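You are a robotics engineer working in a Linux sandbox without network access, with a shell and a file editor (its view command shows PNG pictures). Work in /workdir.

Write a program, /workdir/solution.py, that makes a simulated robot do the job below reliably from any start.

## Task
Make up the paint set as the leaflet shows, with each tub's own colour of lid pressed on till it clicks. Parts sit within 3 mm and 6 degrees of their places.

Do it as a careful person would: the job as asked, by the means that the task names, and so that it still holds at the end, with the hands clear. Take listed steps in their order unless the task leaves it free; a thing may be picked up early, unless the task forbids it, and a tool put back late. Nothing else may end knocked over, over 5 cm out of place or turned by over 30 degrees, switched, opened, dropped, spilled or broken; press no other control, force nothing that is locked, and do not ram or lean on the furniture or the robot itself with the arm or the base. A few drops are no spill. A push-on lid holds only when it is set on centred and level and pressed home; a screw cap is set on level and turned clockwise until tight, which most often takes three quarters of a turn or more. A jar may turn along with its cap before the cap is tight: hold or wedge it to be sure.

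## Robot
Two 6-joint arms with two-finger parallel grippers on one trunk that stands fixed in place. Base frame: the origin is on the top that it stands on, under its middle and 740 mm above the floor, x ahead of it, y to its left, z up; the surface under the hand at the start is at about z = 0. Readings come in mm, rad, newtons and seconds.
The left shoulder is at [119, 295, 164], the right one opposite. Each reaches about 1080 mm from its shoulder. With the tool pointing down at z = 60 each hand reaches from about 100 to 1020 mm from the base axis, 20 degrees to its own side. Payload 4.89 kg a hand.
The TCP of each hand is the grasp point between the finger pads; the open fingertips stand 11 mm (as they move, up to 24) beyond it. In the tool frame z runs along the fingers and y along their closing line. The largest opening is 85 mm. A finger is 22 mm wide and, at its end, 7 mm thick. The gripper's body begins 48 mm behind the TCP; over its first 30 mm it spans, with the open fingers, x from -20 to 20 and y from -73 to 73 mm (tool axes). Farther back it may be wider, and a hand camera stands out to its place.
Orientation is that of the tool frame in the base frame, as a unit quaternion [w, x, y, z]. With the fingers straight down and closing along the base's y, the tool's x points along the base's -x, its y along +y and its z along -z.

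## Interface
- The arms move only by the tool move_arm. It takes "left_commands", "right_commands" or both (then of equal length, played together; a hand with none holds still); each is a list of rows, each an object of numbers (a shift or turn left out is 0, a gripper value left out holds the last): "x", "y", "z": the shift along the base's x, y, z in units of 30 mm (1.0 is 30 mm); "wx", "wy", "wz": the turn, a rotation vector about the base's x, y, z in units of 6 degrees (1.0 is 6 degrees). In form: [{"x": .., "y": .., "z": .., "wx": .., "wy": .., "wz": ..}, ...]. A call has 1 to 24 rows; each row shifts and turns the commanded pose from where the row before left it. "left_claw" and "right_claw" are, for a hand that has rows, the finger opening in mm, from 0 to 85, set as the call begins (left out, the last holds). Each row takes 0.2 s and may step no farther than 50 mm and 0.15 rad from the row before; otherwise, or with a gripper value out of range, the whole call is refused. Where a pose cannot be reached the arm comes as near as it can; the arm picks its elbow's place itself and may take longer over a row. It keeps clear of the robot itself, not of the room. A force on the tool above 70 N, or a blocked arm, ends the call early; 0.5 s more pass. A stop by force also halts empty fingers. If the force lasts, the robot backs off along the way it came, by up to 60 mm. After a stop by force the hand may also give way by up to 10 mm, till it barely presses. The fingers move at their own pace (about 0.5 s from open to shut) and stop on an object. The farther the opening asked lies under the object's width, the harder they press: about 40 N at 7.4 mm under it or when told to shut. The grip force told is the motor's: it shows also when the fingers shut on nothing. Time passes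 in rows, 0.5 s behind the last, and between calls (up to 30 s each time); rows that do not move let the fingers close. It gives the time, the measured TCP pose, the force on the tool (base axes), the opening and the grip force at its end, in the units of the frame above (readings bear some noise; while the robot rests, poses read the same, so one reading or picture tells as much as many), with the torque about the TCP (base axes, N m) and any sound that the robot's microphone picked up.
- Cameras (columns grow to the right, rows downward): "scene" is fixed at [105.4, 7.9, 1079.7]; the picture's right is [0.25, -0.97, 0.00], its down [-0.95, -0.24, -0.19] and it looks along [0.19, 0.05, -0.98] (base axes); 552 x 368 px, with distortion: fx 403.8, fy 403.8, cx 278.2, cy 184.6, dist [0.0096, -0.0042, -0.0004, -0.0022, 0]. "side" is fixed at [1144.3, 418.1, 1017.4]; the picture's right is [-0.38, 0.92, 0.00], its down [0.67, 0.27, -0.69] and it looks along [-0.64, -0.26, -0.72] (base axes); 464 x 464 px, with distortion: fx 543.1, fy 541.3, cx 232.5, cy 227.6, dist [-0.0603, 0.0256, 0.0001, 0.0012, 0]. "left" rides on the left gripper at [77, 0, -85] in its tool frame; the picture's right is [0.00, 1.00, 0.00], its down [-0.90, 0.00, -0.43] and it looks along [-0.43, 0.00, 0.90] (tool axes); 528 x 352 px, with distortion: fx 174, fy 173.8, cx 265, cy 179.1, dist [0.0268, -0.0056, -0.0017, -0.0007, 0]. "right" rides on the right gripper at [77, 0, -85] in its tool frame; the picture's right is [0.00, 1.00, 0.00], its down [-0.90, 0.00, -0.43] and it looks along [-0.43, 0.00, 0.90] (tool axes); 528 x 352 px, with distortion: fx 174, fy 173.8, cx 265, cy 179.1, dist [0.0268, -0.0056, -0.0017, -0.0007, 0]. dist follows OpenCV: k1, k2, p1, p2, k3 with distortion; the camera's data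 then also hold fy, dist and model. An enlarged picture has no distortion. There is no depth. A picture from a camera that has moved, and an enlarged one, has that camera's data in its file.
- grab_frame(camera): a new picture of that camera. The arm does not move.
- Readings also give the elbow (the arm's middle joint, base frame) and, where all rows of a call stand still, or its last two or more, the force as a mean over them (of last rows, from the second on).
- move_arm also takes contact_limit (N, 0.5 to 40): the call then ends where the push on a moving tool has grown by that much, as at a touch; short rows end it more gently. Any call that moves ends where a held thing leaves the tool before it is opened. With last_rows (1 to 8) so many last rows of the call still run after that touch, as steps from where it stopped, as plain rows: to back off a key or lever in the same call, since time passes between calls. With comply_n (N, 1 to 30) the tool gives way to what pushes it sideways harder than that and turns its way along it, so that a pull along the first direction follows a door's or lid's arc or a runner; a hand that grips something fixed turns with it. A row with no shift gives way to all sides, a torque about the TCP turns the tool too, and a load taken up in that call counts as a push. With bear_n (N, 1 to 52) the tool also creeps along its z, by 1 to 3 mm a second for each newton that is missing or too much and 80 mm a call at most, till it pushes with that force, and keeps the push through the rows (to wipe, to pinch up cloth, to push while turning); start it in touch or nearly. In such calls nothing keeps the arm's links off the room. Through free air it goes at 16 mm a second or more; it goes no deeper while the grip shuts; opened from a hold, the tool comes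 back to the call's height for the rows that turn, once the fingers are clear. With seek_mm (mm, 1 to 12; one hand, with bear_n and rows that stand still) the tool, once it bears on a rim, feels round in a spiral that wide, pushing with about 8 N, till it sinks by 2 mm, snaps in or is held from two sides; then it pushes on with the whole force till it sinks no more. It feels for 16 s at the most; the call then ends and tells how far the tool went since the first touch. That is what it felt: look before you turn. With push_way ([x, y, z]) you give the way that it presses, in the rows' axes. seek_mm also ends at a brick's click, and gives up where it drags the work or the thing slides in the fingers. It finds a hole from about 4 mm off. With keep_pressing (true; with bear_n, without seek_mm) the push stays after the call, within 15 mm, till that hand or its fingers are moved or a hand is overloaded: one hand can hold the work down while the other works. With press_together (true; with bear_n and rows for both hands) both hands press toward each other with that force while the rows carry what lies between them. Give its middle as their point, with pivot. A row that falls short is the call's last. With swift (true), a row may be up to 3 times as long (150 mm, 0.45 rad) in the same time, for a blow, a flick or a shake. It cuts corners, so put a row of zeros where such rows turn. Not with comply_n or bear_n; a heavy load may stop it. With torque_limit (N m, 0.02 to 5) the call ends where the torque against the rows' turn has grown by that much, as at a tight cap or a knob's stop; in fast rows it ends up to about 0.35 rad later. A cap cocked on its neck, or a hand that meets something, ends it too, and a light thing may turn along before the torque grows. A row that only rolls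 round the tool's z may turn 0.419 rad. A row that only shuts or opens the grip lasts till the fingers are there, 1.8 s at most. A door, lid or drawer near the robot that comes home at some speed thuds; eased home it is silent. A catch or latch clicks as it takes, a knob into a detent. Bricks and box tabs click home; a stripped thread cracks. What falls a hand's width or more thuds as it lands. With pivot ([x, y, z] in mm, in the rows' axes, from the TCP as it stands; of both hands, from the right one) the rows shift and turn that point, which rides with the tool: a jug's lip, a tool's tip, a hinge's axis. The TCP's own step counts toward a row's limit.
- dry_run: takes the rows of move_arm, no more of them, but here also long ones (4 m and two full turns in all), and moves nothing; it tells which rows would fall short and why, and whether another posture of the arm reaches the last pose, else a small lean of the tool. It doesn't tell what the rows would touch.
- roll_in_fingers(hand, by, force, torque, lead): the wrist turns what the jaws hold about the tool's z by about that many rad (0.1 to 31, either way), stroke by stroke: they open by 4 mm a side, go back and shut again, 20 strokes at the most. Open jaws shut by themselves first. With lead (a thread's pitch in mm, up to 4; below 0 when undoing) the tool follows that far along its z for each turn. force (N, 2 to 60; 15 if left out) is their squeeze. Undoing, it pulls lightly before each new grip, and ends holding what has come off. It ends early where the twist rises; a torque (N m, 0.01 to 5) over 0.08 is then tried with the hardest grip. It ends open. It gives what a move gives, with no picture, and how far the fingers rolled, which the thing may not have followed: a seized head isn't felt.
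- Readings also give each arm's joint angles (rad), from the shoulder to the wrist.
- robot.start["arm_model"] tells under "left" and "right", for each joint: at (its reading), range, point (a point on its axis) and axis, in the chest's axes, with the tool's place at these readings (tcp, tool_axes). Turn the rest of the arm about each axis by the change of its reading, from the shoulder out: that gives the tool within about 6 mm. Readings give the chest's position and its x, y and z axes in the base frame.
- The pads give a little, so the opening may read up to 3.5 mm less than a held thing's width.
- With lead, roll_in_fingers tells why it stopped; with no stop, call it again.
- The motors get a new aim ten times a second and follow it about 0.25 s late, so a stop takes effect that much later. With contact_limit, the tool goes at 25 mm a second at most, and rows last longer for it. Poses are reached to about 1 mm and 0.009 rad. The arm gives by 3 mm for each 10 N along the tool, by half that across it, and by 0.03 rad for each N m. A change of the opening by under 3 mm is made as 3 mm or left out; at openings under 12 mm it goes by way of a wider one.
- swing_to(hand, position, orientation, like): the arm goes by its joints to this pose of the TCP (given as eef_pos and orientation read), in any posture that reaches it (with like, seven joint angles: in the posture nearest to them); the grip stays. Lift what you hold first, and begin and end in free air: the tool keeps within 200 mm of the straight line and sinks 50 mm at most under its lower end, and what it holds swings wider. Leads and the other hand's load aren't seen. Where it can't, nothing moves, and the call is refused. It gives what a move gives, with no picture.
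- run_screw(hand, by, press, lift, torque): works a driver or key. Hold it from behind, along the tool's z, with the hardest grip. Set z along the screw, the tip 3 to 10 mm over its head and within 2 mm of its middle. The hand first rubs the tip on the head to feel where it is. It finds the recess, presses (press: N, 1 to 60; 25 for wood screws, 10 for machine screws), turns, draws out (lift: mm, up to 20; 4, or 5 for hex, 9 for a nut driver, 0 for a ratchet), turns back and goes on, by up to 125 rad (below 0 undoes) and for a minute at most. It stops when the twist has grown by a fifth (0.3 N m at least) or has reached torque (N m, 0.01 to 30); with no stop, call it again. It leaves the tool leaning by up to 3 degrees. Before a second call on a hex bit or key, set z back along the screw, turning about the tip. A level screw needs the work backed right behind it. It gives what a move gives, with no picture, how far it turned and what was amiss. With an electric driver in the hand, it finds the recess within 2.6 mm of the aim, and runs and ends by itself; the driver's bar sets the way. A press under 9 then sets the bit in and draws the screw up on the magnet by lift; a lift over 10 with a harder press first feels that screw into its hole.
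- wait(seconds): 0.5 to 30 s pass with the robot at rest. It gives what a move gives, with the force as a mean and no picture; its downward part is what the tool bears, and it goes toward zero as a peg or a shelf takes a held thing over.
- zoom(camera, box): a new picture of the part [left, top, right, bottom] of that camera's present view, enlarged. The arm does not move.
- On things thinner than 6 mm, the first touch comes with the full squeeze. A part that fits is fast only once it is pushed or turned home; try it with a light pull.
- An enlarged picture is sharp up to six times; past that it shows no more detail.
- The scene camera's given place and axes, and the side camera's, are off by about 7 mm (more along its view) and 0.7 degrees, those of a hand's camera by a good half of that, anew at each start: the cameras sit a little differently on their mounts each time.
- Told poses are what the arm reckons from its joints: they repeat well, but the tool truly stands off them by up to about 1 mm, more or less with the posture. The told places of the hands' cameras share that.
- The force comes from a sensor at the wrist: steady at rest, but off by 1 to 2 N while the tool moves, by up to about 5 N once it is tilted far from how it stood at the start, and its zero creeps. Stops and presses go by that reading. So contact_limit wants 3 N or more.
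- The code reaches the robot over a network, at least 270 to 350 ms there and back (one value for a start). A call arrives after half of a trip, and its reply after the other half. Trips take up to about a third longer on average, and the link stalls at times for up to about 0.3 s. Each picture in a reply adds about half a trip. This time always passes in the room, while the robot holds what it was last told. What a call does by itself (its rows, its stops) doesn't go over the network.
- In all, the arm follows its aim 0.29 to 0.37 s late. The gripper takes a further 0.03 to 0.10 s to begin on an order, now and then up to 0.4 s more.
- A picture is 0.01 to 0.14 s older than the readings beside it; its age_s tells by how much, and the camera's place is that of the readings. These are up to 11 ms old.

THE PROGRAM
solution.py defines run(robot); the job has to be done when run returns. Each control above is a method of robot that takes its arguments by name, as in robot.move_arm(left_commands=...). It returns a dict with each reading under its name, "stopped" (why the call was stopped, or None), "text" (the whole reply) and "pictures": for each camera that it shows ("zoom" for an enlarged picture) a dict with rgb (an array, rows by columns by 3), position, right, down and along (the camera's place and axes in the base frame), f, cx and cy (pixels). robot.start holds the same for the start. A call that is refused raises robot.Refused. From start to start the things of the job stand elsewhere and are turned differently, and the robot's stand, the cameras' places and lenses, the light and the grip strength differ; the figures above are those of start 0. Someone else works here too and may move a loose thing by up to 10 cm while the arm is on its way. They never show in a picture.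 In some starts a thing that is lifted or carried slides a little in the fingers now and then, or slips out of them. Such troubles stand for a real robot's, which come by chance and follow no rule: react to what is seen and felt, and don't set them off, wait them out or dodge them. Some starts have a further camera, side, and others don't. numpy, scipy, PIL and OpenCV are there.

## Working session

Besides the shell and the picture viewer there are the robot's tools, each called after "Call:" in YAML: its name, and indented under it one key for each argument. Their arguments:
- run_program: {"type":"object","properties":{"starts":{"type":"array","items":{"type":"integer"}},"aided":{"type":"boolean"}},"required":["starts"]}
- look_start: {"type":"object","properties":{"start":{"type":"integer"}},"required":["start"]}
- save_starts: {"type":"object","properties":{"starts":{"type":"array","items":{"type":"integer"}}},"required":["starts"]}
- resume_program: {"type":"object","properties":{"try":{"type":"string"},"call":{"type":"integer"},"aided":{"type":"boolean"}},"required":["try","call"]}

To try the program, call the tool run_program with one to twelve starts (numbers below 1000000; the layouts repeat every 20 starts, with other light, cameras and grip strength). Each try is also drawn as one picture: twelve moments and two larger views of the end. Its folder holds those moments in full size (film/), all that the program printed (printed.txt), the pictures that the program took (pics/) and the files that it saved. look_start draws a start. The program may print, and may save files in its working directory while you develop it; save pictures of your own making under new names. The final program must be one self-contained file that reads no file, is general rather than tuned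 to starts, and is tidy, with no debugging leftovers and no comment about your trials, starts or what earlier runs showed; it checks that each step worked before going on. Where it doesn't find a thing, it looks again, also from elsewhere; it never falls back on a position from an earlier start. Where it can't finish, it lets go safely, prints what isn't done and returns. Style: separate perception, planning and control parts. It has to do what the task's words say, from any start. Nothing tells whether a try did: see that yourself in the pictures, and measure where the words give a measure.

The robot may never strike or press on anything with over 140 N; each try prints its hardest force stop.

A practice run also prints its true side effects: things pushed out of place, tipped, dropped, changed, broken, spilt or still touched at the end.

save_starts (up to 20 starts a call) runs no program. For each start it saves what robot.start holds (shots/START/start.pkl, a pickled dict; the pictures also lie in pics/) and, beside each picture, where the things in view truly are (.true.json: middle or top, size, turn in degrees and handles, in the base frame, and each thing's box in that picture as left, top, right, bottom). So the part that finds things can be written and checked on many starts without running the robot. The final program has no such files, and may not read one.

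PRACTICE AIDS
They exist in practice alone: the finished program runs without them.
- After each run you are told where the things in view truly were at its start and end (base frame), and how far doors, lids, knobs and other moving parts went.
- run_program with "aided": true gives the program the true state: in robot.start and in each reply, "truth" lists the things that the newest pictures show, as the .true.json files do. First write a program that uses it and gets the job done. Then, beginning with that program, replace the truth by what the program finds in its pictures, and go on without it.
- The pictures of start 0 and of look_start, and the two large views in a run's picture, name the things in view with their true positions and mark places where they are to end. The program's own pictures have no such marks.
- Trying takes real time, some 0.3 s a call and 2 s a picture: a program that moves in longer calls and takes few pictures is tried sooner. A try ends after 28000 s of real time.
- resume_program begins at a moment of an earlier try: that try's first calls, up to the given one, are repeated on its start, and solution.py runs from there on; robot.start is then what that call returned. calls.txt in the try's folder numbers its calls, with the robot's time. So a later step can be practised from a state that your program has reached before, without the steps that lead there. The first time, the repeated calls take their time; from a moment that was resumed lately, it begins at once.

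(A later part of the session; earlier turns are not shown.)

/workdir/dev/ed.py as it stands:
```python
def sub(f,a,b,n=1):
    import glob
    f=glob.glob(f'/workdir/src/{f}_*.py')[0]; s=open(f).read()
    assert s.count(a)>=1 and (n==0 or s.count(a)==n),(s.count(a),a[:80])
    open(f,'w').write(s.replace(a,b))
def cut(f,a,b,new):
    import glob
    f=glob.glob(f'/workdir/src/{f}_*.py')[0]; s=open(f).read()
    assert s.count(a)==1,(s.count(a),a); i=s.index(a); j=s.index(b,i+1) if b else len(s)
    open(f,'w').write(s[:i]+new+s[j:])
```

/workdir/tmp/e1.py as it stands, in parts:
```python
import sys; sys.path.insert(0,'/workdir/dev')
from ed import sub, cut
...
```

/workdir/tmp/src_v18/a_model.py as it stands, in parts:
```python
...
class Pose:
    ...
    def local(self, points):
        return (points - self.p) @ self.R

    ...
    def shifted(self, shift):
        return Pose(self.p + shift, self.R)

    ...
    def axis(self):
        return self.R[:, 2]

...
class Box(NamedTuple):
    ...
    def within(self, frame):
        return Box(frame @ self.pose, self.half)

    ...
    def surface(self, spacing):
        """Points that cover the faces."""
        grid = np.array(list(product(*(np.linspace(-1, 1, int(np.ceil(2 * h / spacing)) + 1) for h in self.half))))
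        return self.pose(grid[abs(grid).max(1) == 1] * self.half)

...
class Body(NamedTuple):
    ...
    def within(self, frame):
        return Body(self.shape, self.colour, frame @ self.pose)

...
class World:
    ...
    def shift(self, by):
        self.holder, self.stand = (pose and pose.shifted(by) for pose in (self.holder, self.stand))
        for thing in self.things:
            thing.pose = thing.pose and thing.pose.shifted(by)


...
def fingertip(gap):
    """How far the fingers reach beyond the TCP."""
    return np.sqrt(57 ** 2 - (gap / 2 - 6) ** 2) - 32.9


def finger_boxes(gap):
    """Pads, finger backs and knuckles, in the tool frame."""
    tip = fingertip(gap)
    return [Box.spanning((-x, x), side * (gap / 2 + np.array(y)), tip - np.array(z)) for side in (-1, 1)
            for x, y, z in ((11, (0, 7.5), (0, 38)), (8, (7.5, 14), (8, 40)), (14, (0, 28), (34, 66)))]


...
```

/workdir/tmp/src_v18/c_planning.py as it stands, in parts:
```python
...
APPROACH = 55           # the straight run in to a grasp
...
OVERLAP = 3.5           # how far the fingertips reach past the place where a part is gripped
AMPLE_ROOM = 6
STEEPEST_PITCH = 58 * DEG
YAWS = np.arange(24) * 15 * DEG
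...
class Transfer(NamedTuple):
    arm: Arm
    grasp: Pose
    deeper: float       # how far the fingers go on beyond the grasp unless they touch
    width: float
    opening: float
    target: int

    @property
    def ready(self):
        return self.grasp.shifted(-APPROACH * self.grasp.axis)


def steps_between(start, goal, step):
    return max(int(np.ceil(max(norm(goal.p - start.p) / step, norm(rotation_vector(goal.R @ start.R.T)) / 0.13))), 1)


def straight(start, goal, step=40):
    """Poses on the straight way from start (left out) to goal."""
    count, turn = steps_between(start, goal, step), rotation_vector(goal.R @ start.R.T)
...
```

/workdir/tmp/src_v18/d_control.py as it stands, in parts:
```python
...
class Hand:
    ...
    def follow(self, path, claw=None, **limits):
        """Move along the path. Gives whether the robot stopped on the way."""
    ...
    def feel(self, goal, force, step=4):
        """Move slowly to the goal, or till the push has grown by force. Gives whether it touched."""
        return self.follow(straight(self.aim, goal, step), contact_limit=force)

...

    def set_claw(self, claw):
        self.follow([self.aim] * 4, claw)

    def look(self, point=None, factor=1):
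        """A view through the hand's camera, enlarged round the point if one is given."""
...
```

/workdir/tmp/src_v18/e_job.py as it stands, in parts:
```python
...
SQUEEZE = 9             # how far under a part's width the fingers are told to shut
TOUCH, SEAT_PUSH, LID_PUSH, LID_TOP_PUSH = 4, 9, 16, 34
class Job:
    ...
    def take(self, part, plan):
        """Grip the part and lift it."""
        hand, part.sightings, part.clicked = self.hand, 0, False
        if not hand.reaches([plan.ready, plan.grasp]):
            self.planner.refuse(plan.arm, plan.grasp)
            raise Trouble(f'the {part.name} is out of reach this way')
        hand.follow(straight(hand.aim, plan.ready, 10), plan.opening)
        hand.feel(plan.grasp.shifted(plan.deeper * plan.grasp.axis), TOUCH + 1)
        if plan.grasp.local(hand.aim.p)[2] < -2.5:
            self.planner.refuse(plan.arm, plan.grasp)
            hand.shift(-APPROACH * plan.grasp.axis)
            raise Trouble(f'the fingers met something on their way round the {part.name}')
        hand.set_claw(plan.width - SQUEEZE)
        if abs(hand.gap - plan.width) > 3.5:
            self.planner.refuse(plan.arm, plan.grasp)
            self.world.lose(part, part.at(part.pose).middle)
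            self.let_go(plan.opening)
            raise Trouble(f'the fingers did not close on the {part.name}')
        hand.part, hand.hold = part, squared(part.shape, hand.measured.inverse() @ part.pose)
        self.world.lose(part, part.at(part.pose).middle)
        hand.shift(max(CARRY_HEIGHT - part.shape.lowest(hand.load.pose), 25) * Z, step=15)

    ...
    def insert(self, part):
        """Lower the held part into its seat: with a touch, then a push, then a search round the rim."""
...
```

View /workdir/tmp/m.png

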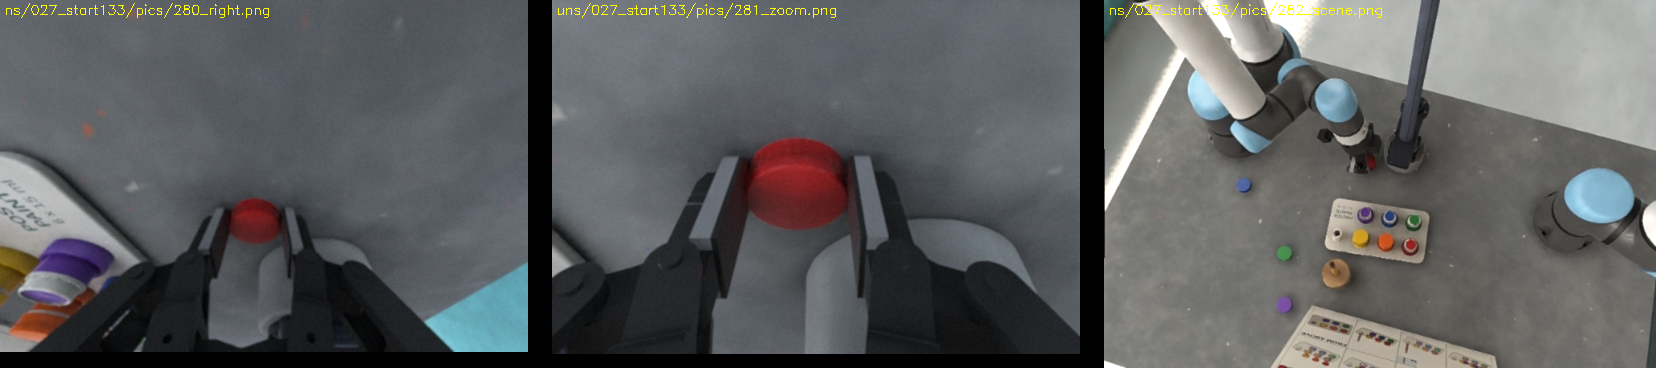

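```bash
cd /workdir && cat > tmp/e2.py <<'EOF'
import sys; sys.path.insert(0,'/workdir/dev')
from ed import sub, cut
sub('c', '''AMPLE_ROOM = 6
''', '''TIP_CLEARANCE = 2.3     # of the shut fingertips, over the table
AMPLE_ROOM = 6
''')
sub('c', '''    deeper: float       # how far the fingers go on beyond the grasp unless they touch
''', '''    short: float        # how far the fingertips at the grasp stay short of the full overlap
''')
sub('c', '''        return self.grasp.shifted(-APPROACH * self.grasp.axis)

''', '''        return self.grasp.shifted(-APPROACH * self.grasp.axis)

    @property
    def deeper(self):
        """How far the fingers may go on beyond the grasp unless they touch; below 0 where the table is too near."""
        lowest = min(box.within(self.grasp).surface(100)[:, 2].min() for box in finger_boxes(self.width))
        return min(self.short, (TIP_CLEARANCE - lowest) / self.grasp.axis[2])

''')
sub('d', '''    def set_claw(self, claw):
        self.follow([self.aim] * 4, claw)
''', '''    def set_claw(self, claw):
        """Set the opening. Gives whether a force stopped the fingers."""
        return self.follow([self.aim] * 4, claw)
''')
sub('e', '''        hand.feel(plan.grasp.shifted(plan.deeper * plan.grasp.axis), TOUCH + 1)
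        if plan.grasp.local(hand.aim.p)[2] < -2.5:
''', '''        touched = hand.feel(plan.grasp.shifted(plan.deeper * plan.grasp.axis), TOUCH + 1)
        if plan.grasp.local(hand.aim.p)[2] < min(plan.deeper, 0) - 2.5:
''')
sub('e', '''        hand.set_claw(plan.width - SQUEEZE)
        if abs(hand.gap - plan.width) > 3.5:
''', '''        if touched:
            # The fingers reach farther as they shut.
            hand.shift((fingertip(plan.opening) - fingertip(plan.width) - 0.5) * plan.grasp.axis)
        if hand.set_claw(plan.width - SQUEEZE) or abs(hand.gap - plan.width) > 3.5:
''')
EOF
python tmp/e2.py && sed -n '/^def hand_skin/,/^class Arm/p' src/a_model.py && cat tmp/b_drop.py && grep -l "force on the tool passed" runs/*/trace.txt
```

```text
def hand_skin(gap, snug):
    """Balls over the hand's surface, in the tool frame. Their radii are the room to be left; snug fingers may graze."""
    fingers = np.concatenate([box.surface(11) for box in finger_boxes(gap)])
    rest = np.concatenate([box.surface(24) for box in [PALM] + HOUSINGS])
    rest = rest[(rest[:, 2] > -100) | (norm(rest[:, :2]) > 50)]
    back = fingertip(gap) - fingers[:, 2]
    room = np.clip(0.1 * back - 3.5, -0.6, 2) if snug else np.clip(0.1 * back + 1, 1, 5)
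    return Balls(np.concatenate([fingers, rest]), np.concatenate([room, np.full(len(rest), 8.0)]))


class Arm:

_hv=Job.hover; _dropped=set(); _rng=None
_P_DROP=0.6
def _hover(self,part):
    global _rng
    hand=self.hand
    if _rng is None: _rng=np.random.default_rng(int(abs(self.world.holder.p[0])//10)+_SEED)
    if part.name not in _dropped and (_dropped.add(part.name) or _rng.random()<_P_DROP):
        for _ in range(30):
            over=_rng.random()<0.5
            place=self.world.holder(np.array([_rng.uniform(-90,130),_rng.uniform(-60,60),0])) if over else hand.aim.p+_rng.uniform(0.1,0.7)*(self.world.holder.p-hand.aim.p)+_rng.normal(0,15,3)
            pitch=_rng.choice([0,0,15,-25,35,-45,55])*DEG*(0.3 if part.shape is BRUSH else 1)
            goal=Pose([*place[:2],hand.aim.p[2]+4],hand.aim.R@rotation(pitch*Y))
            try: self.go(goal); break
            except Blocked: pass
        self.planner.refused.clear()
        v=_rng.uniform(0,14)*heading(np.array(_rng.uniform(0,6.3)))
        path=[hand.aim.shifted(v*k) for k in (1,2)]
        if self.planner.room(hand.arm,path,45,self.planner.obstacles(hand.arm))<0: path=[hand.aim]*2
        hand.follow(path+path[-1:],part.shape.width+8); hand.set_claw(part.shape.width-9)
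        _log('   DROP',part.name,'over holder' if over else 'over table',round(np.degrees(pitch)))
        hand.travel([hand.aim])
    return _hv(self,part)
Job.hover=_hover
_SEED=1
```

```bash
cd /workdir && diff -r tmp/src_v18 src; cat dev/build.sh; cat tmp/b_drop.py; wc -l src/*.py
```

```text
diff -r tmp/src_v18/c_planning.py src/c_planning.py
9a10
> TIP_CLEARANCE = 2.3     # of the shut fingertips, over the table
21c22
<     deeper: float       # how far the fingers go on beyond the grasp unless they touch
---
>     short: float        # how far the fingertips at the grasp stay short of the full overlap
28a30,35
> 
>     @property
>     def deeper(self):
>         """How far the fingers may go on beyond the grasp unless they touch; below 0 where the table is too near."""
>         lowest = min(box.within(self.grasp).surface(100)[:, 2].min() for box in finger_boxes(self.width))
>         return min(self.short, (TIP_CLEARANCE - lowest) / self.grasp.axis[2])
diff -r tmp/src_v18/d_control.py src/d_control.py
136c136,137
<         self.follow([self.aim] * 4, claw)
---
>         """Set the opening. Gives whether a force stopped the fingers."""
>         return self.follow([self.aim] * 4, claw)
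diff -r tmp/src_v18/e_job.py src/e_job.py
266,267c266,267
<         hand.feel(plan.grasp.shifted(plan.deeper * plan.grasp.axis), TOUCH + 1)
<         if plan.grasp.local(hand.aim.p)[2] < -2.5:
---
>         touched = hand.feel(plan.grasp.shifted(plan.deeper * plan.grasp.axis), TOUCH + 1)
>         if plan.grasp.local(hand.aim.p)[2] < min(plan.deeper, 0) - 2.5:
271,272c271,274
<         hand.set_claw(plan.width - SQUEEZE)
<         if abs(hand.gap - plan.width) > 3.5:
---
>         if touched:
>             # The fingers reach farther as they shut.
>             hand.shift((fingertip(plan.opening) - fingertip(plan.width) - 0.5) * plan.grasp.axis)
>         if hand.set_claw(plan.width - SQUEEZE) or abs(hand.gap - plan.width) > 3.5:
#!/bin/bash
# build.sh [final]
cd /workdir; cat src/[a-e]_*.py > solution.py
[ "$1" = final ] || cat dev/trace.py $2 >> solution.py
python3 -c "import ast;ast.parse(open('/workdir/solution.py').read())"; wc -l solution.py

_hv=Job.hover; _dropped=set(); _rng=None
_P_DROP=0.6
def _hover(self,part):
    global _rng
    hand=self.hand
    if _rng is None: _rng=np.random.default_rng(int(abs(self.world.holder.p[0])//10)+_SEED)
    if part.name not in _dropped and (_dropped.add(part.name) or _rng.random()<_P_DROP):
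        for _ in range(30):
            over=_rng.random()<0.5
            place=self.world.holder(np.array([_rng.uniform(-90,130),_rng.uniform(-60,60),0])) if over else hand.aim.p+_rng.uniform(0.1,0.7)*(self.world.holder.p-hand.aim.p)+_rng.normal(0,15,3)
            pitch=_rng.choice([0,0,15,-25,35,-45,55])*DEG*(0.3 if part.shape is BRUSH else 1)
            goal=Pose([*place[:2],hand.aim.p[2]+4],hand.aim.R@rotation(pitch*Y))
            try: self.go(goal); break
            except Blocked: pass
        self.planner.refused.clear()
        v=_rng.uniform(0,14)*heading(np.array(_rng.uniform(0,6.3)))
        path=[hand.aim.shifted(v*k) for k in (1,2)]
        if self.planner.room(hand.arm,path,45,self.planner.obstacles(hand.arm))<0: path=[hand.aim]*2
        hand.follow(path+path[-1:],part.shape.width+8); hand.set_claw(part.shape.width-9)
        _log('   DROP',part.name,'over holder' if over else 'over table',round(np.degrees(pitch)))
        hand.travel([hand.aim])
    return _hv(self,part)
Job.hover=_hover
_SEED=1
  478 src/a_model.py
  490 src/b_perception.py
  337 src/c_planning.py
  149 src/d_control.py
  476 src/e_job.py
 1930 total
```

```bash
cd /workdir && cat src/e_job.py
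```

```text
# ======================================================================================================================
# The job
# ======================================================================================================================

ATTEMPTS = 10           # for each part
SAFE_HEIGHT = 420       # of the TCP: over everything on the table
CLEAR_HEIGHT = 130      # of the TCP: over everything but the brush and the leaflet
SQUEEZE = 9             # how far under a part's width the fingers are told to shut
TOUCH, SEAT_PUSH, LID_PUSH, LID_TOP_PUSH = 4, 9, 16, 34


class Job:
    def __init__(self, robot):
        self.link, self.world = Link(robot), World()
        arms = [Arm(side, robot.start['arm_model'][side]['point'][0]) for side in ('left', 'right')]
        self.hands = {arm: Hand(self.link, arm) for arm in arms}
        self.planner = Planner(self.world, arms)
        self.hand = None                    # the hand that is out over the table; the other is parked
        self.scene_shift = np.zeros(3)      # corrects the scene camera's told place
        self.prepared = False

    # ---- Moving ------------------------------------------------------------------------------------------------------

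    def go(self, goal, claw=None, height=TRAVEL_HEIGHT, then=()):
        """Take the active hand to the goal by a free way; the poses in then have to be in reach from there."""
        hand, options = self.hand, {}
        if hand.part:
            load = hand.hold(hand.part.shape.surface)
            height = CARRY_HEIGHT - min((load @ pose.R.T)[:, 2].min() for pose in (hand.aim, goal))
            options = dict(step=28, load=load)
        gap = hand.gap if claw is None else claw
        for path in islice(self.planner.routes(hand.arm, hand.aim, goal, gap, height, **options), 5):
            if hand.reaches(path + list(then)):
                return hand.travel(path + [goal], claw)
        for pose in [goal, *then]:
            self.planner.refuse(hand.arm, pose)
        raise Blocked(f'the {hand.side} hand has no free way to {goal.p.round()}')

    def park(self):
        if self.hand:
            self.go(self.hand.arm.parked(), height=280)
            self.hand = None

    def use(self, arm):
        """Make this arm's hand the active one."""
        if self.hand is not self.hands[arm]:
            self.park()
            self.hand = self.hands[arm]
        return self.hand

    def lookouts(self, point, height, slant, count):
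        """Visit poses that look at the point, with the active hand if that has enough of them."""
        arms = sorted(self.hands, key=lambda arm: (self.hands[arm] is not self.hand, abs(norm(point - arm.foot) - 520)))
        for arm in arms[:1] if self.hand and self.hand.part else arms:
            goals = self.planner.lookouts(arm, self.hands[arm].aim, point, height, slant, count)
            if len(goals) == count:
                self.use(arm)
                if self.prepared and not self.hand.calibrated:
                    self.calibrate()
                for goal in goals:
                    self.go(goal, None if self.hand.part else WIDE_OPEN, height=goal.p[2])
                    yield goal
                return

    # ---- Looking -----------------------------------------------------------------------------------------------------

    def look(self, point=None, factor=1):
        view, tool = self.hand.look(point, factor)
        view.screens += self.screens(self.hand.arm)
        return view, tool

    def screens(self, but=None):
        stand = [STAND.within(self.world.stand).grown(4)] if self.world.stand else []
        return stand + POST + [solid for arm, solid in self.planner.parked.items() if arm is not but]

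    def glance(self):
        """Bring the world up to date with all that the active hand's camera sees. Gives whether it sees the holder."""
        return take_in([self.look()[0]], self.world)

    def survey(self):
        """Park, and look at the whole table through the scene camera."""
        self.park()
        picture = self.link.picture('scene')
        full = View(picture, told_pose(picture).shifted(self.scene_shift), [])
        self.world.stand = locate_stand([full]) or self.world.stand
        corners = full.project(np.array(list(product((0, 620), (-470, 470), [0]))))
        low, high = np.maximum(corners.min(0), 0), np.minimum(corners.max(0), full.size)
        views = []
        for first in product((0, 0.44), repeat=2):
            box = [*(low + np.array(first) * (high - low)), *(low + (np.array(first) + 0.56) * (high - low))]
            views.append(View(self.link.picture('scene', box), full.pose, self.screens()))
        return views

    def sweep(self, near):
        """Views through a hand's camera from above all of the table, beginning near a point."""
        points = np.array(list(product((170.0, 400.0), (-300.0, 0.0, 300.0), [0.0])))
        for point in points[np.argsort(norm(points - near))]:
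            for _ in self.lookouts(point, 300, 10 * DEG, 1):
                yield [self.look()[0]]

    def wider_views(self, near):
        """Views of the table, first round a point and then farther and farther off."""
        for _ in self.lookouts(near * [1, 1, 0], 220, 15 * DEG, 2):
            yield [self.look()[0]]
        if not (self.hand and self.hand.part):
            yield self.survey()
        yield from self.sweep(near)

    def calibrate(self):
        """Find how the active hand's camera truly sits, from views of the holder's rings."""
        hand, world = self.hand, self.world
        for _ in range(3):
            tools, fits = [], []
            goals = self.planner.lookouts(hand.arm, hand.aim, world.holder(14 * Z), 130, 12 * DEG, 4)
            for goal in goals:
                self.go(goal, WIDE_OPEN, height=goal.p[2] if tools else TRAVEL_HEIGHT)
                view, tool = self.look(world.holder(14 * Z), 2.2)
                fit = locate_holder([view], world, np.array([10, 10, 10, 0.02, 0.02, 0.1]))
                if fit:
                    tools.append(tool)
                    fits.append(fit)
            if len(fits) >= 3:
                camera, holder, misfit = calibrate(tools, fits, CAMERA)
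                if misfit < 0.8:
                    hand.camera, hand.calibrated, world.holder = camera, True, holder
                    return
            self.glance()
        raise Trouble(f"the {hand.side} hand's camera could not be calibrated")

    def align(self, views):
        """Correct the scene camera's views, and what was found in them, by what a hand's camera sees from high up."""
        world, second = self.world, World()
        for more in self.sweep(world.holder.p if world.holder else 300 * X):
            take_in(more, second)
            if (shift := world.offset_to(second)) is not None:
                world.shift(shift)
                self.scene_shift = self.scene_shift + shift
                for view in views:
                    view.pose = view.pose.shifted(shift)
                return

    def prepare(self):
        """Clear the view and find the things."""
        world = self.world
        for hand in self.hands.values():
            hand.shift(max(SAFE_HEIGHT - hand.aim.p[2], 0) * Z, step=40)
        for hand in self.hands.values():
            self.hand = hand
            self.park()
        views = self.survey()
        take_in(views, world)
        self.align(views)
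        if not world.stand:
            world.stand = locate_stand([self.look()[0] for _ in self.lookouts(400 * X, SAFE_HEIGHT, 10 * DEG, 2)])
        sweep = self.sweep(300 * X)
        while (world.missing() or not world.holder) and (more := next(sweep, None)):
            take_in(more, world)
        if not world.holder:
            raise Trouble('the holder was not found')
        world.strangers = [Balls.along((place, place + 60 * Z, 55)) for area, place in locate_strays(views, world)
                           if area > 1600 and all(norm(place - body.middle) > 110 for body in world.bodies())]
        self.prepared = True

    def search(self, part):
        """Look for a part whose place is not known: at stray patches of its colour, and where it may have sunk in."""
        world, tried = self.world, []
        near = 300 * X if part.hint is None else part.hint
        for views in self.wider_views(near):
            take_in(views, world)
            if part.pose:
                return
            strays = locate_strays(views, world, [part.colour])
            strays.sort(key=lambda stray: norm(stray[1] - near) - min(stray[0], 400))
            holes = [hole(part.shape.middle) for hole in world.holes(part) if norm((near - hole.p)[:2]) < 50]
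            for hint in [place for _, place in strays[:2]] + holes:
                if all(norm(hint - other) > 15 for other in tried):
                    tried.append(hint)
                    if self.examine(part, hint):
                        return
        raise Stuck(f'the {part.name} was not found')

    def examine(self, part, hint):
        """Find out from several sides how the part lies near the hint."""
        height, slant, factor = (200, 36 * DEG, 2.2) if part.shape is BRUSH else (115, 28 * DEG, 3)
        views = [self.look(hint, factor)[0] for _ in self.lookouts(hint, height, slant, 3)]
        pose = views and locate_upset(views, self.world, part, hint)
        if pose:
            part.sightings = 2 if part.hint is not None and norm(pose.p - part.hint) < 5 else 1
            part.upset = pose.lean > 10 * DEG or pose.p[2] > 4
            self.world.move(part, pose if part.upset else Pose(pose(part.shape.middle) * [1, 1, 0]))
        return bool(pose)

    def measure(self, part):
        """Refine the place of the part under the hand. Gives whether it was there."""
        world = self.world
        view, _ = self.look(part.at(part.pose).middle, 2.5)
        thing = world.block if part is world.brush and world.brush_in_block and world.block.pose else part
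        others, was = world.bodies(without=thing), thing.pose
        _, quality, guess = spot(view, thing.at(was), others, 20)
        if quality > 0.5:
            brush = [part.at(guess @ world.brush_in_block)] if thing is world.block else []
            fit = fit_level([view], thing, guess, others + brush)
            if fit.support > 0.6:
                world.move(thing, fit.pose)
                return True
        if part.sightings >= (1 if np.isnan(quality) else 2):
            return True
        self.glance()
        if norm(thing.pose.p - was.p) < 10:
            part.pose, part.hint, part.upset, thing.pose = None, was.p, thing is part, None
            raise Trouble(f'the {part.name} is not as it was seen')
        return False

    def measure_hold(self, view, tool):
        """Refine how the part lies in the fingers."""
        hand, others = self.hand, self.world.bodies()
        best = None
        for slide, pitch in product((0, 7, -7), (0, 0.25, -0.25, 0.6, -0.6)):
            guess = tool @ hand.hold.shifted(slide * Z).nudged(np.array([0, 0, 0, 0, pitch, 0]), hand.part.shape.grip)
            fit = fit_thing([view], hand.part, guess, others, IN_FINGERS * (1 if best is None else 3), (6, 3, 1.5, 1.2))
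            best = fit if best is None or fit.support > best.support + 0.05 else best
            if best.support > 0.8:
                break
        if best.support < 0.55:
            raise Trouble(f'the {hand.part.name} does not show as expected in the fingers')
        hand.hold = tool.inverse() @ best.pose

    def is_seated(self, part, views):
        """Whether the views show the part in its seat."""
        return bool(locate_in_hole(views, part, self.world.holder @ part.seat, self.world.bodies(without=part)))

    # ---- Handling ----------------------------------------------------------------------------------------------------

    def approach(self, part):
        """Bring a hand to where it is ready to take the part, which is measured from there. Gives the plan."""
        measured, moves = False, 0
        for _ in range(30):
            tools = {arm: hand.aim for arm, hand in self.hands.items()}
            plan = self.planner.transfer(part, tools, self.hand and self.hand.arm)
            if plan is None or moves > 8:
                break
            hand = self.use(plan.arm)
            above = self.planner.overhead(plan)
            if measured and hand.is_at(plan.ready, 25, 20 * DEG):
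                return plan
            with suppress(Blocked):
                if not hand.calibrated:
                    self.calibrate()
                elif norm((hand.aim.p - plan.ready.p)[:2]) > 30:
                    self.go(above, plan.opening, then=[plan.ready, plan.grasp])
                    self.glance()
                else:
                    self.go(plan.ready, plan.opening, height=min(hand.aim.p[2], above.p[2]), then=[plan.grasp])
                    measured = self.measure(part)
                moves += 1
        part.hint, part.pose = part.pose.p, None
        raise Stuck(f'no way was found to take the {part.name}')

    def take(self, part, plan):
        """Grip the part and lift it."""
        hand, part.sightings, part.clicked = self.hand, 0, False
        if not hand.reaches([plan.ready, plan.grasp]):
            self.planner.refuse(plan.arm, plan.grasp)
            raise Trouble(f'the {part.name} is out of reach this way')
        hand.follow(straight(hand.aim, plan.ready, 10), plan.opening)
        touched = hand.feel(plan.grasp.shifted(plan.deeper * plan.grasp.axis), TOUCH + 1)
        if plan.grasp.local(hand.aim.p)[2] < min(plan.deeper, 0) - 2.5:
            self.planner.refuse(plan.arm, plan.grasp)
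            hand.shift(-APPROACH * plan.grasp.axis)
            raise Trouble(f'the fingers met something on their way round the {part.name}')
        if touched:
            # The fingers reach farther as they shut.
            hand.shift((fingertip(plan.opening) - fingertip(plan.width) - 0.5) * plan.grasp.axis)
        if hand.set_claw(plan.width - SQUEEZE) or abs(hand.gap - plan.width) > 3.5:
            self.planner.refuse(plan.arm, plan.grasp)
            self.world.lose(part, part.at(part.pose).middle)
            self.let_go(plan.opening)
            raise Trouble(f'the fingers did not close on the {part.name}')
        hand.part, hand.hold = part, squared(part.shape, hand.measured.inverse() @ part.pose)
        self.world.lose(part, part.at(part.pose).middle)
        hand.shift(max(CARRY_HEIGHT - part.shape.lowest(hand.load.pose), 25) * Z, step=15)

    def let_go(self, opening):
        """Open the fingers and draw them back."""
        hand = self.hand
        hand.part = None
        hand.set_claw(opening)
        hand.shift(-RETREAT * hand.aim.axis)

    def set_down(self, target):
        """Put the held part on a free place of the table."""
        hand, part = self.hand, self.hand.part
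        if target == TO_TURN_UP:
            self.measure_hold(*self.look(hand.load.middle, 2.5))
        for _ in range(5):
            goal = self.planner.resting(hand.arm, part, hand.hold, hand.aim, target)
            if goal is None:
                break
            with suppress(Blocked):
                self.go(goal.shifted(CARRY_HEIGHT * Z), then=[goal])
                hand.feel(goal.shifted(-6 * Z), TOUCH)
                if hand.measured.p[2] < goal.p[2] + 8:
                    part.hint = hand.load.middle
                    self.planner.rests.append(part.hint)
                    return self.let_go(hand.gap + 20)
                self.planner.refuse(hand.arm, goal)
                hand.shift(CARRY_HEIGHT * Z)
                self.glance()
        raise Trouble(f'no place was found to set the {part.name} down')

    def hover(self, part):
        """Carry the part over its seat, and measure both from there. Gives the tool's pose that seats it."""
        hand, world, measured, searched = self.hand, self.world, False, False
        for _ in range(10):
            goal = self.planner.seating(hand.arm, part, hand.hold, hand.aim)
            if goal is None or not seatable(part.shape, hand.hold, 7 * DEG):
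                raise Trouble(f'the {part.name} cannot be seated as it is held')
            above = goal.shifted((CARRY_HEIGHT - part.seat.p[2]) * Z)
            if measured and hand.is_at(above, 16, 10 * DEG):
                hand.travel(straight(hand.aim, above, 10))
                return goal
            with suppress(Blocked):
                self.go(above, then=[goal])
                between = (hand.load.middle + world.holder(part.seat.p)) / 2
                view, tool = self.look(between, 1.7 if part.shape is BRUSH else 2.2)
                self.measure_hold(view, tool)
                holder = locate_holder([view], world, also=[part.at(tool @ hand.hold)])
                measured = searched or holder is not None
                if holder:
                    world.holder = holder.pose
                elif not searched:
                    searched = self.glance() or any(take_in(more, world) for more in self.wider_views(world.holder.p))
                    if not searched:
                        raise Trouble('the holder was not found')
        raise Trouble(f'the {part.name} could not be brought over its seat')

    def insert(self, part):
        """Lower the held part into its seat: with a touch, then a push, then a search round the rim."""
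        hand, clicks, lid = self.hand, self.link.clicks, part.shape is LID
        push, slack = (LID_PUSH, 3) if lid else (SEAT_PUSH, 3 if part.shape is TUB else 10)
        for _ in range(3):
            goal = self.hover(part)
            for step in (lambda: hand.feel(goal.shifted(-7 * Z), TOUCH),
                         lambda: hand.feel(Pose([*hand.aim.p[:2], goal.p[2] - 11], hand.aim.R), push, step=1.5),
                         lambda: hand.seek(push, 3)):
                step()
                hand.check_grip()
                left = hand.measured.p[2] - goal.p[2]
                if self.link.clicks > clicks if lid else left < slack:
                    return
                if left < -9 and abs(hand.reading('ft_force')[2]) < TOUCH:
                    self.world.lose(part.base, self.world.holder(part.seat.p))
                    raise Trouble(f'the {part.base.name} is not under its lid')
            if left < slack:
                return
            hand.shift((CARRY_HEIGHT - part.seat.p[2] - left) * Z, step=15)
        raise Trouble(f'the {part.name} does not go into its seat')

    def press_lid(self, lid):
        """Press a lid that lies on its tub with the shut fingertips, and listen for its click."""
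        gap, clicks = 10, self.link.clicks
        for arm in sorted(self.hands, key=lambda arm: self.hands[arm] is not self.hand):
            goal = self.planner.pressing(arm, lid, self.hands[arm].aim, gap)
            if goal:
                hand = self.use(arm)
                self.go(goal.shifted(30 * Z), gap, height=goal.p[2] + 40, then=[goal])
                hand.set_claw(gap)
                hand.feel(goal.shifted(-6 * Z), TOUCH, step=2)
                if hand.measured.p[2] < goal.p[2] + 5:
                    hand.feel(goal.shifted(-16 * Z), LID_TOP_PUSH, step=1.5)
                hand.shift(APPROACH * Z)
                hand.set_claw(WIDE_OPEN)
                lid.clicked = self.link.clicks > clicks
                return

    def seat(self, part):
        """Put the held part in its seat, let go, and see that it sits there."""
        world, clicks = self.world, self.link.clicks
        self.insert(part)
        part.hint = world.holder(part.seat(part.shape.middle))
        self.let_go(part.shape.width + 13)
        view, _ = self.look(part.hint, 1.8 if part.shape is BRUSH else 2.4)
        part.clicked = part.shape is LID and self.link.clicks > clicks
        holder = locate_holder([view], world, also=[part.at(world.holder @ part.seat)])
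        world.holder = holder.pose if holder else world.holder
        if not (self.is_seated(part, [view]) or part.clicked):
            raise Trouble(f'the {part.name} does not show in its seat')
        if not self.accept(part):
            raise Trouble(f'the {part.name} did not click')

    def accept(self, part):
        """Take a part that shows in its seat as placed; a lid has to have clicked, and is pressed if it has not."""
        if part.shape is LID and not part.clicked:
            self.press_lid(part)
        part.placed = part.shape is not LID or part.clicked
        if part.placed:
            part.pose = None
        return part.placed

    def recover(self, trouble):
        """After trouble: leave the hand empty and clear of things."""
        print(f'Trouble: {trouble}.')
        hand = self.hand
        if hand and hand.part and hand.gripping:
            with suppress(Trouble):
                self.set_down(TO_THE_OPEN)
        if hand and hand.part:
            with suppress(Trouble):
                if hand.gripping:
                    hand.feel(hand.aim.shifted(-(hand.part.shape.lowest(hand.load.pose) + 6) * Z), TOUCH)
                hand.part.hint = hand.load.middle
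                if hand.gripping:
                    self.let_go(hand.gap + 13)
            hand.part = None
        if hand and hand.aim.p[2] < CLEAR_HEIGHT:
            with suppress(Trouble):
                hand.shift((CLEAR_HEIGHT - hand.aim.p[2]) * Z)

    # ---- The steps ---------------------------------------------------------------------------------------------------

    def install(self, part):
        """Get one part into its seat, wherever and however it lies."""
        self.planner.forget()
        patience = ATTEMPTS
        while patience > 0 and not part.placed and (part.base is None or part.base.placed):
            patience -= 1
            try:
                if part.pose is None:
                    self.search(part)
                if not (is_near(part, part.pose, self.world.holder @ part.seat) and self.accept(part)):
                    plan = self.approach(part)
                    self.take(part, plan)
                    if plan.target == TO_SEAT:
                        self.seat(part)
                    else:
                        self.set_down(plan.target)
            except Trouble as trouble:
                patience -= 4 * isinstance(trouble, Stuck)
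                self.recover(trouble)

    def inspect(self):
        """Look at the set from two sides; a part that does not show in its seat is to be done again."""
        world = self.world
        middle = world.holder(25 * X + 30 * Z)
        views = [self.look(middle, 1.6)[0] for _ in self.lookouts(middle, 215, 25 * DEG, 2)]
        holder = views and locate_holder(views, world)
        if holder:
            world.holder = holder.pose
            covered = [part.base for part in world.parts if part.placed]
            for part in world.parts:
                if part.placed and part not in covered and not self.is_seated(part, views):
                    print(f'Trouble: the {part.name} no longer shows in its seat.')
                    world.lose(part, world.holder(part.seat(part.shape.middle)))

    def run(self):
        parts = self.world.parts
        for final in (False, False, True):
            try:
                if not self.prepared:
                    self.prepare()
                for part in parts:
                    self.install(part)
                if not final:
                    self.inspect()
            except Trouble as trouble:
                self.recover(trouble)
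            if all(part.placed for part in parts):
                break
        with suppress(Trouble):
            self.park()
        undone = [part.name for part in parts if not part.placed]
        print(f'Not done: {", ".join(undone)}.' if undone else 'The paint set is made up.')


def run(robot):
    Job(robot).run()
```

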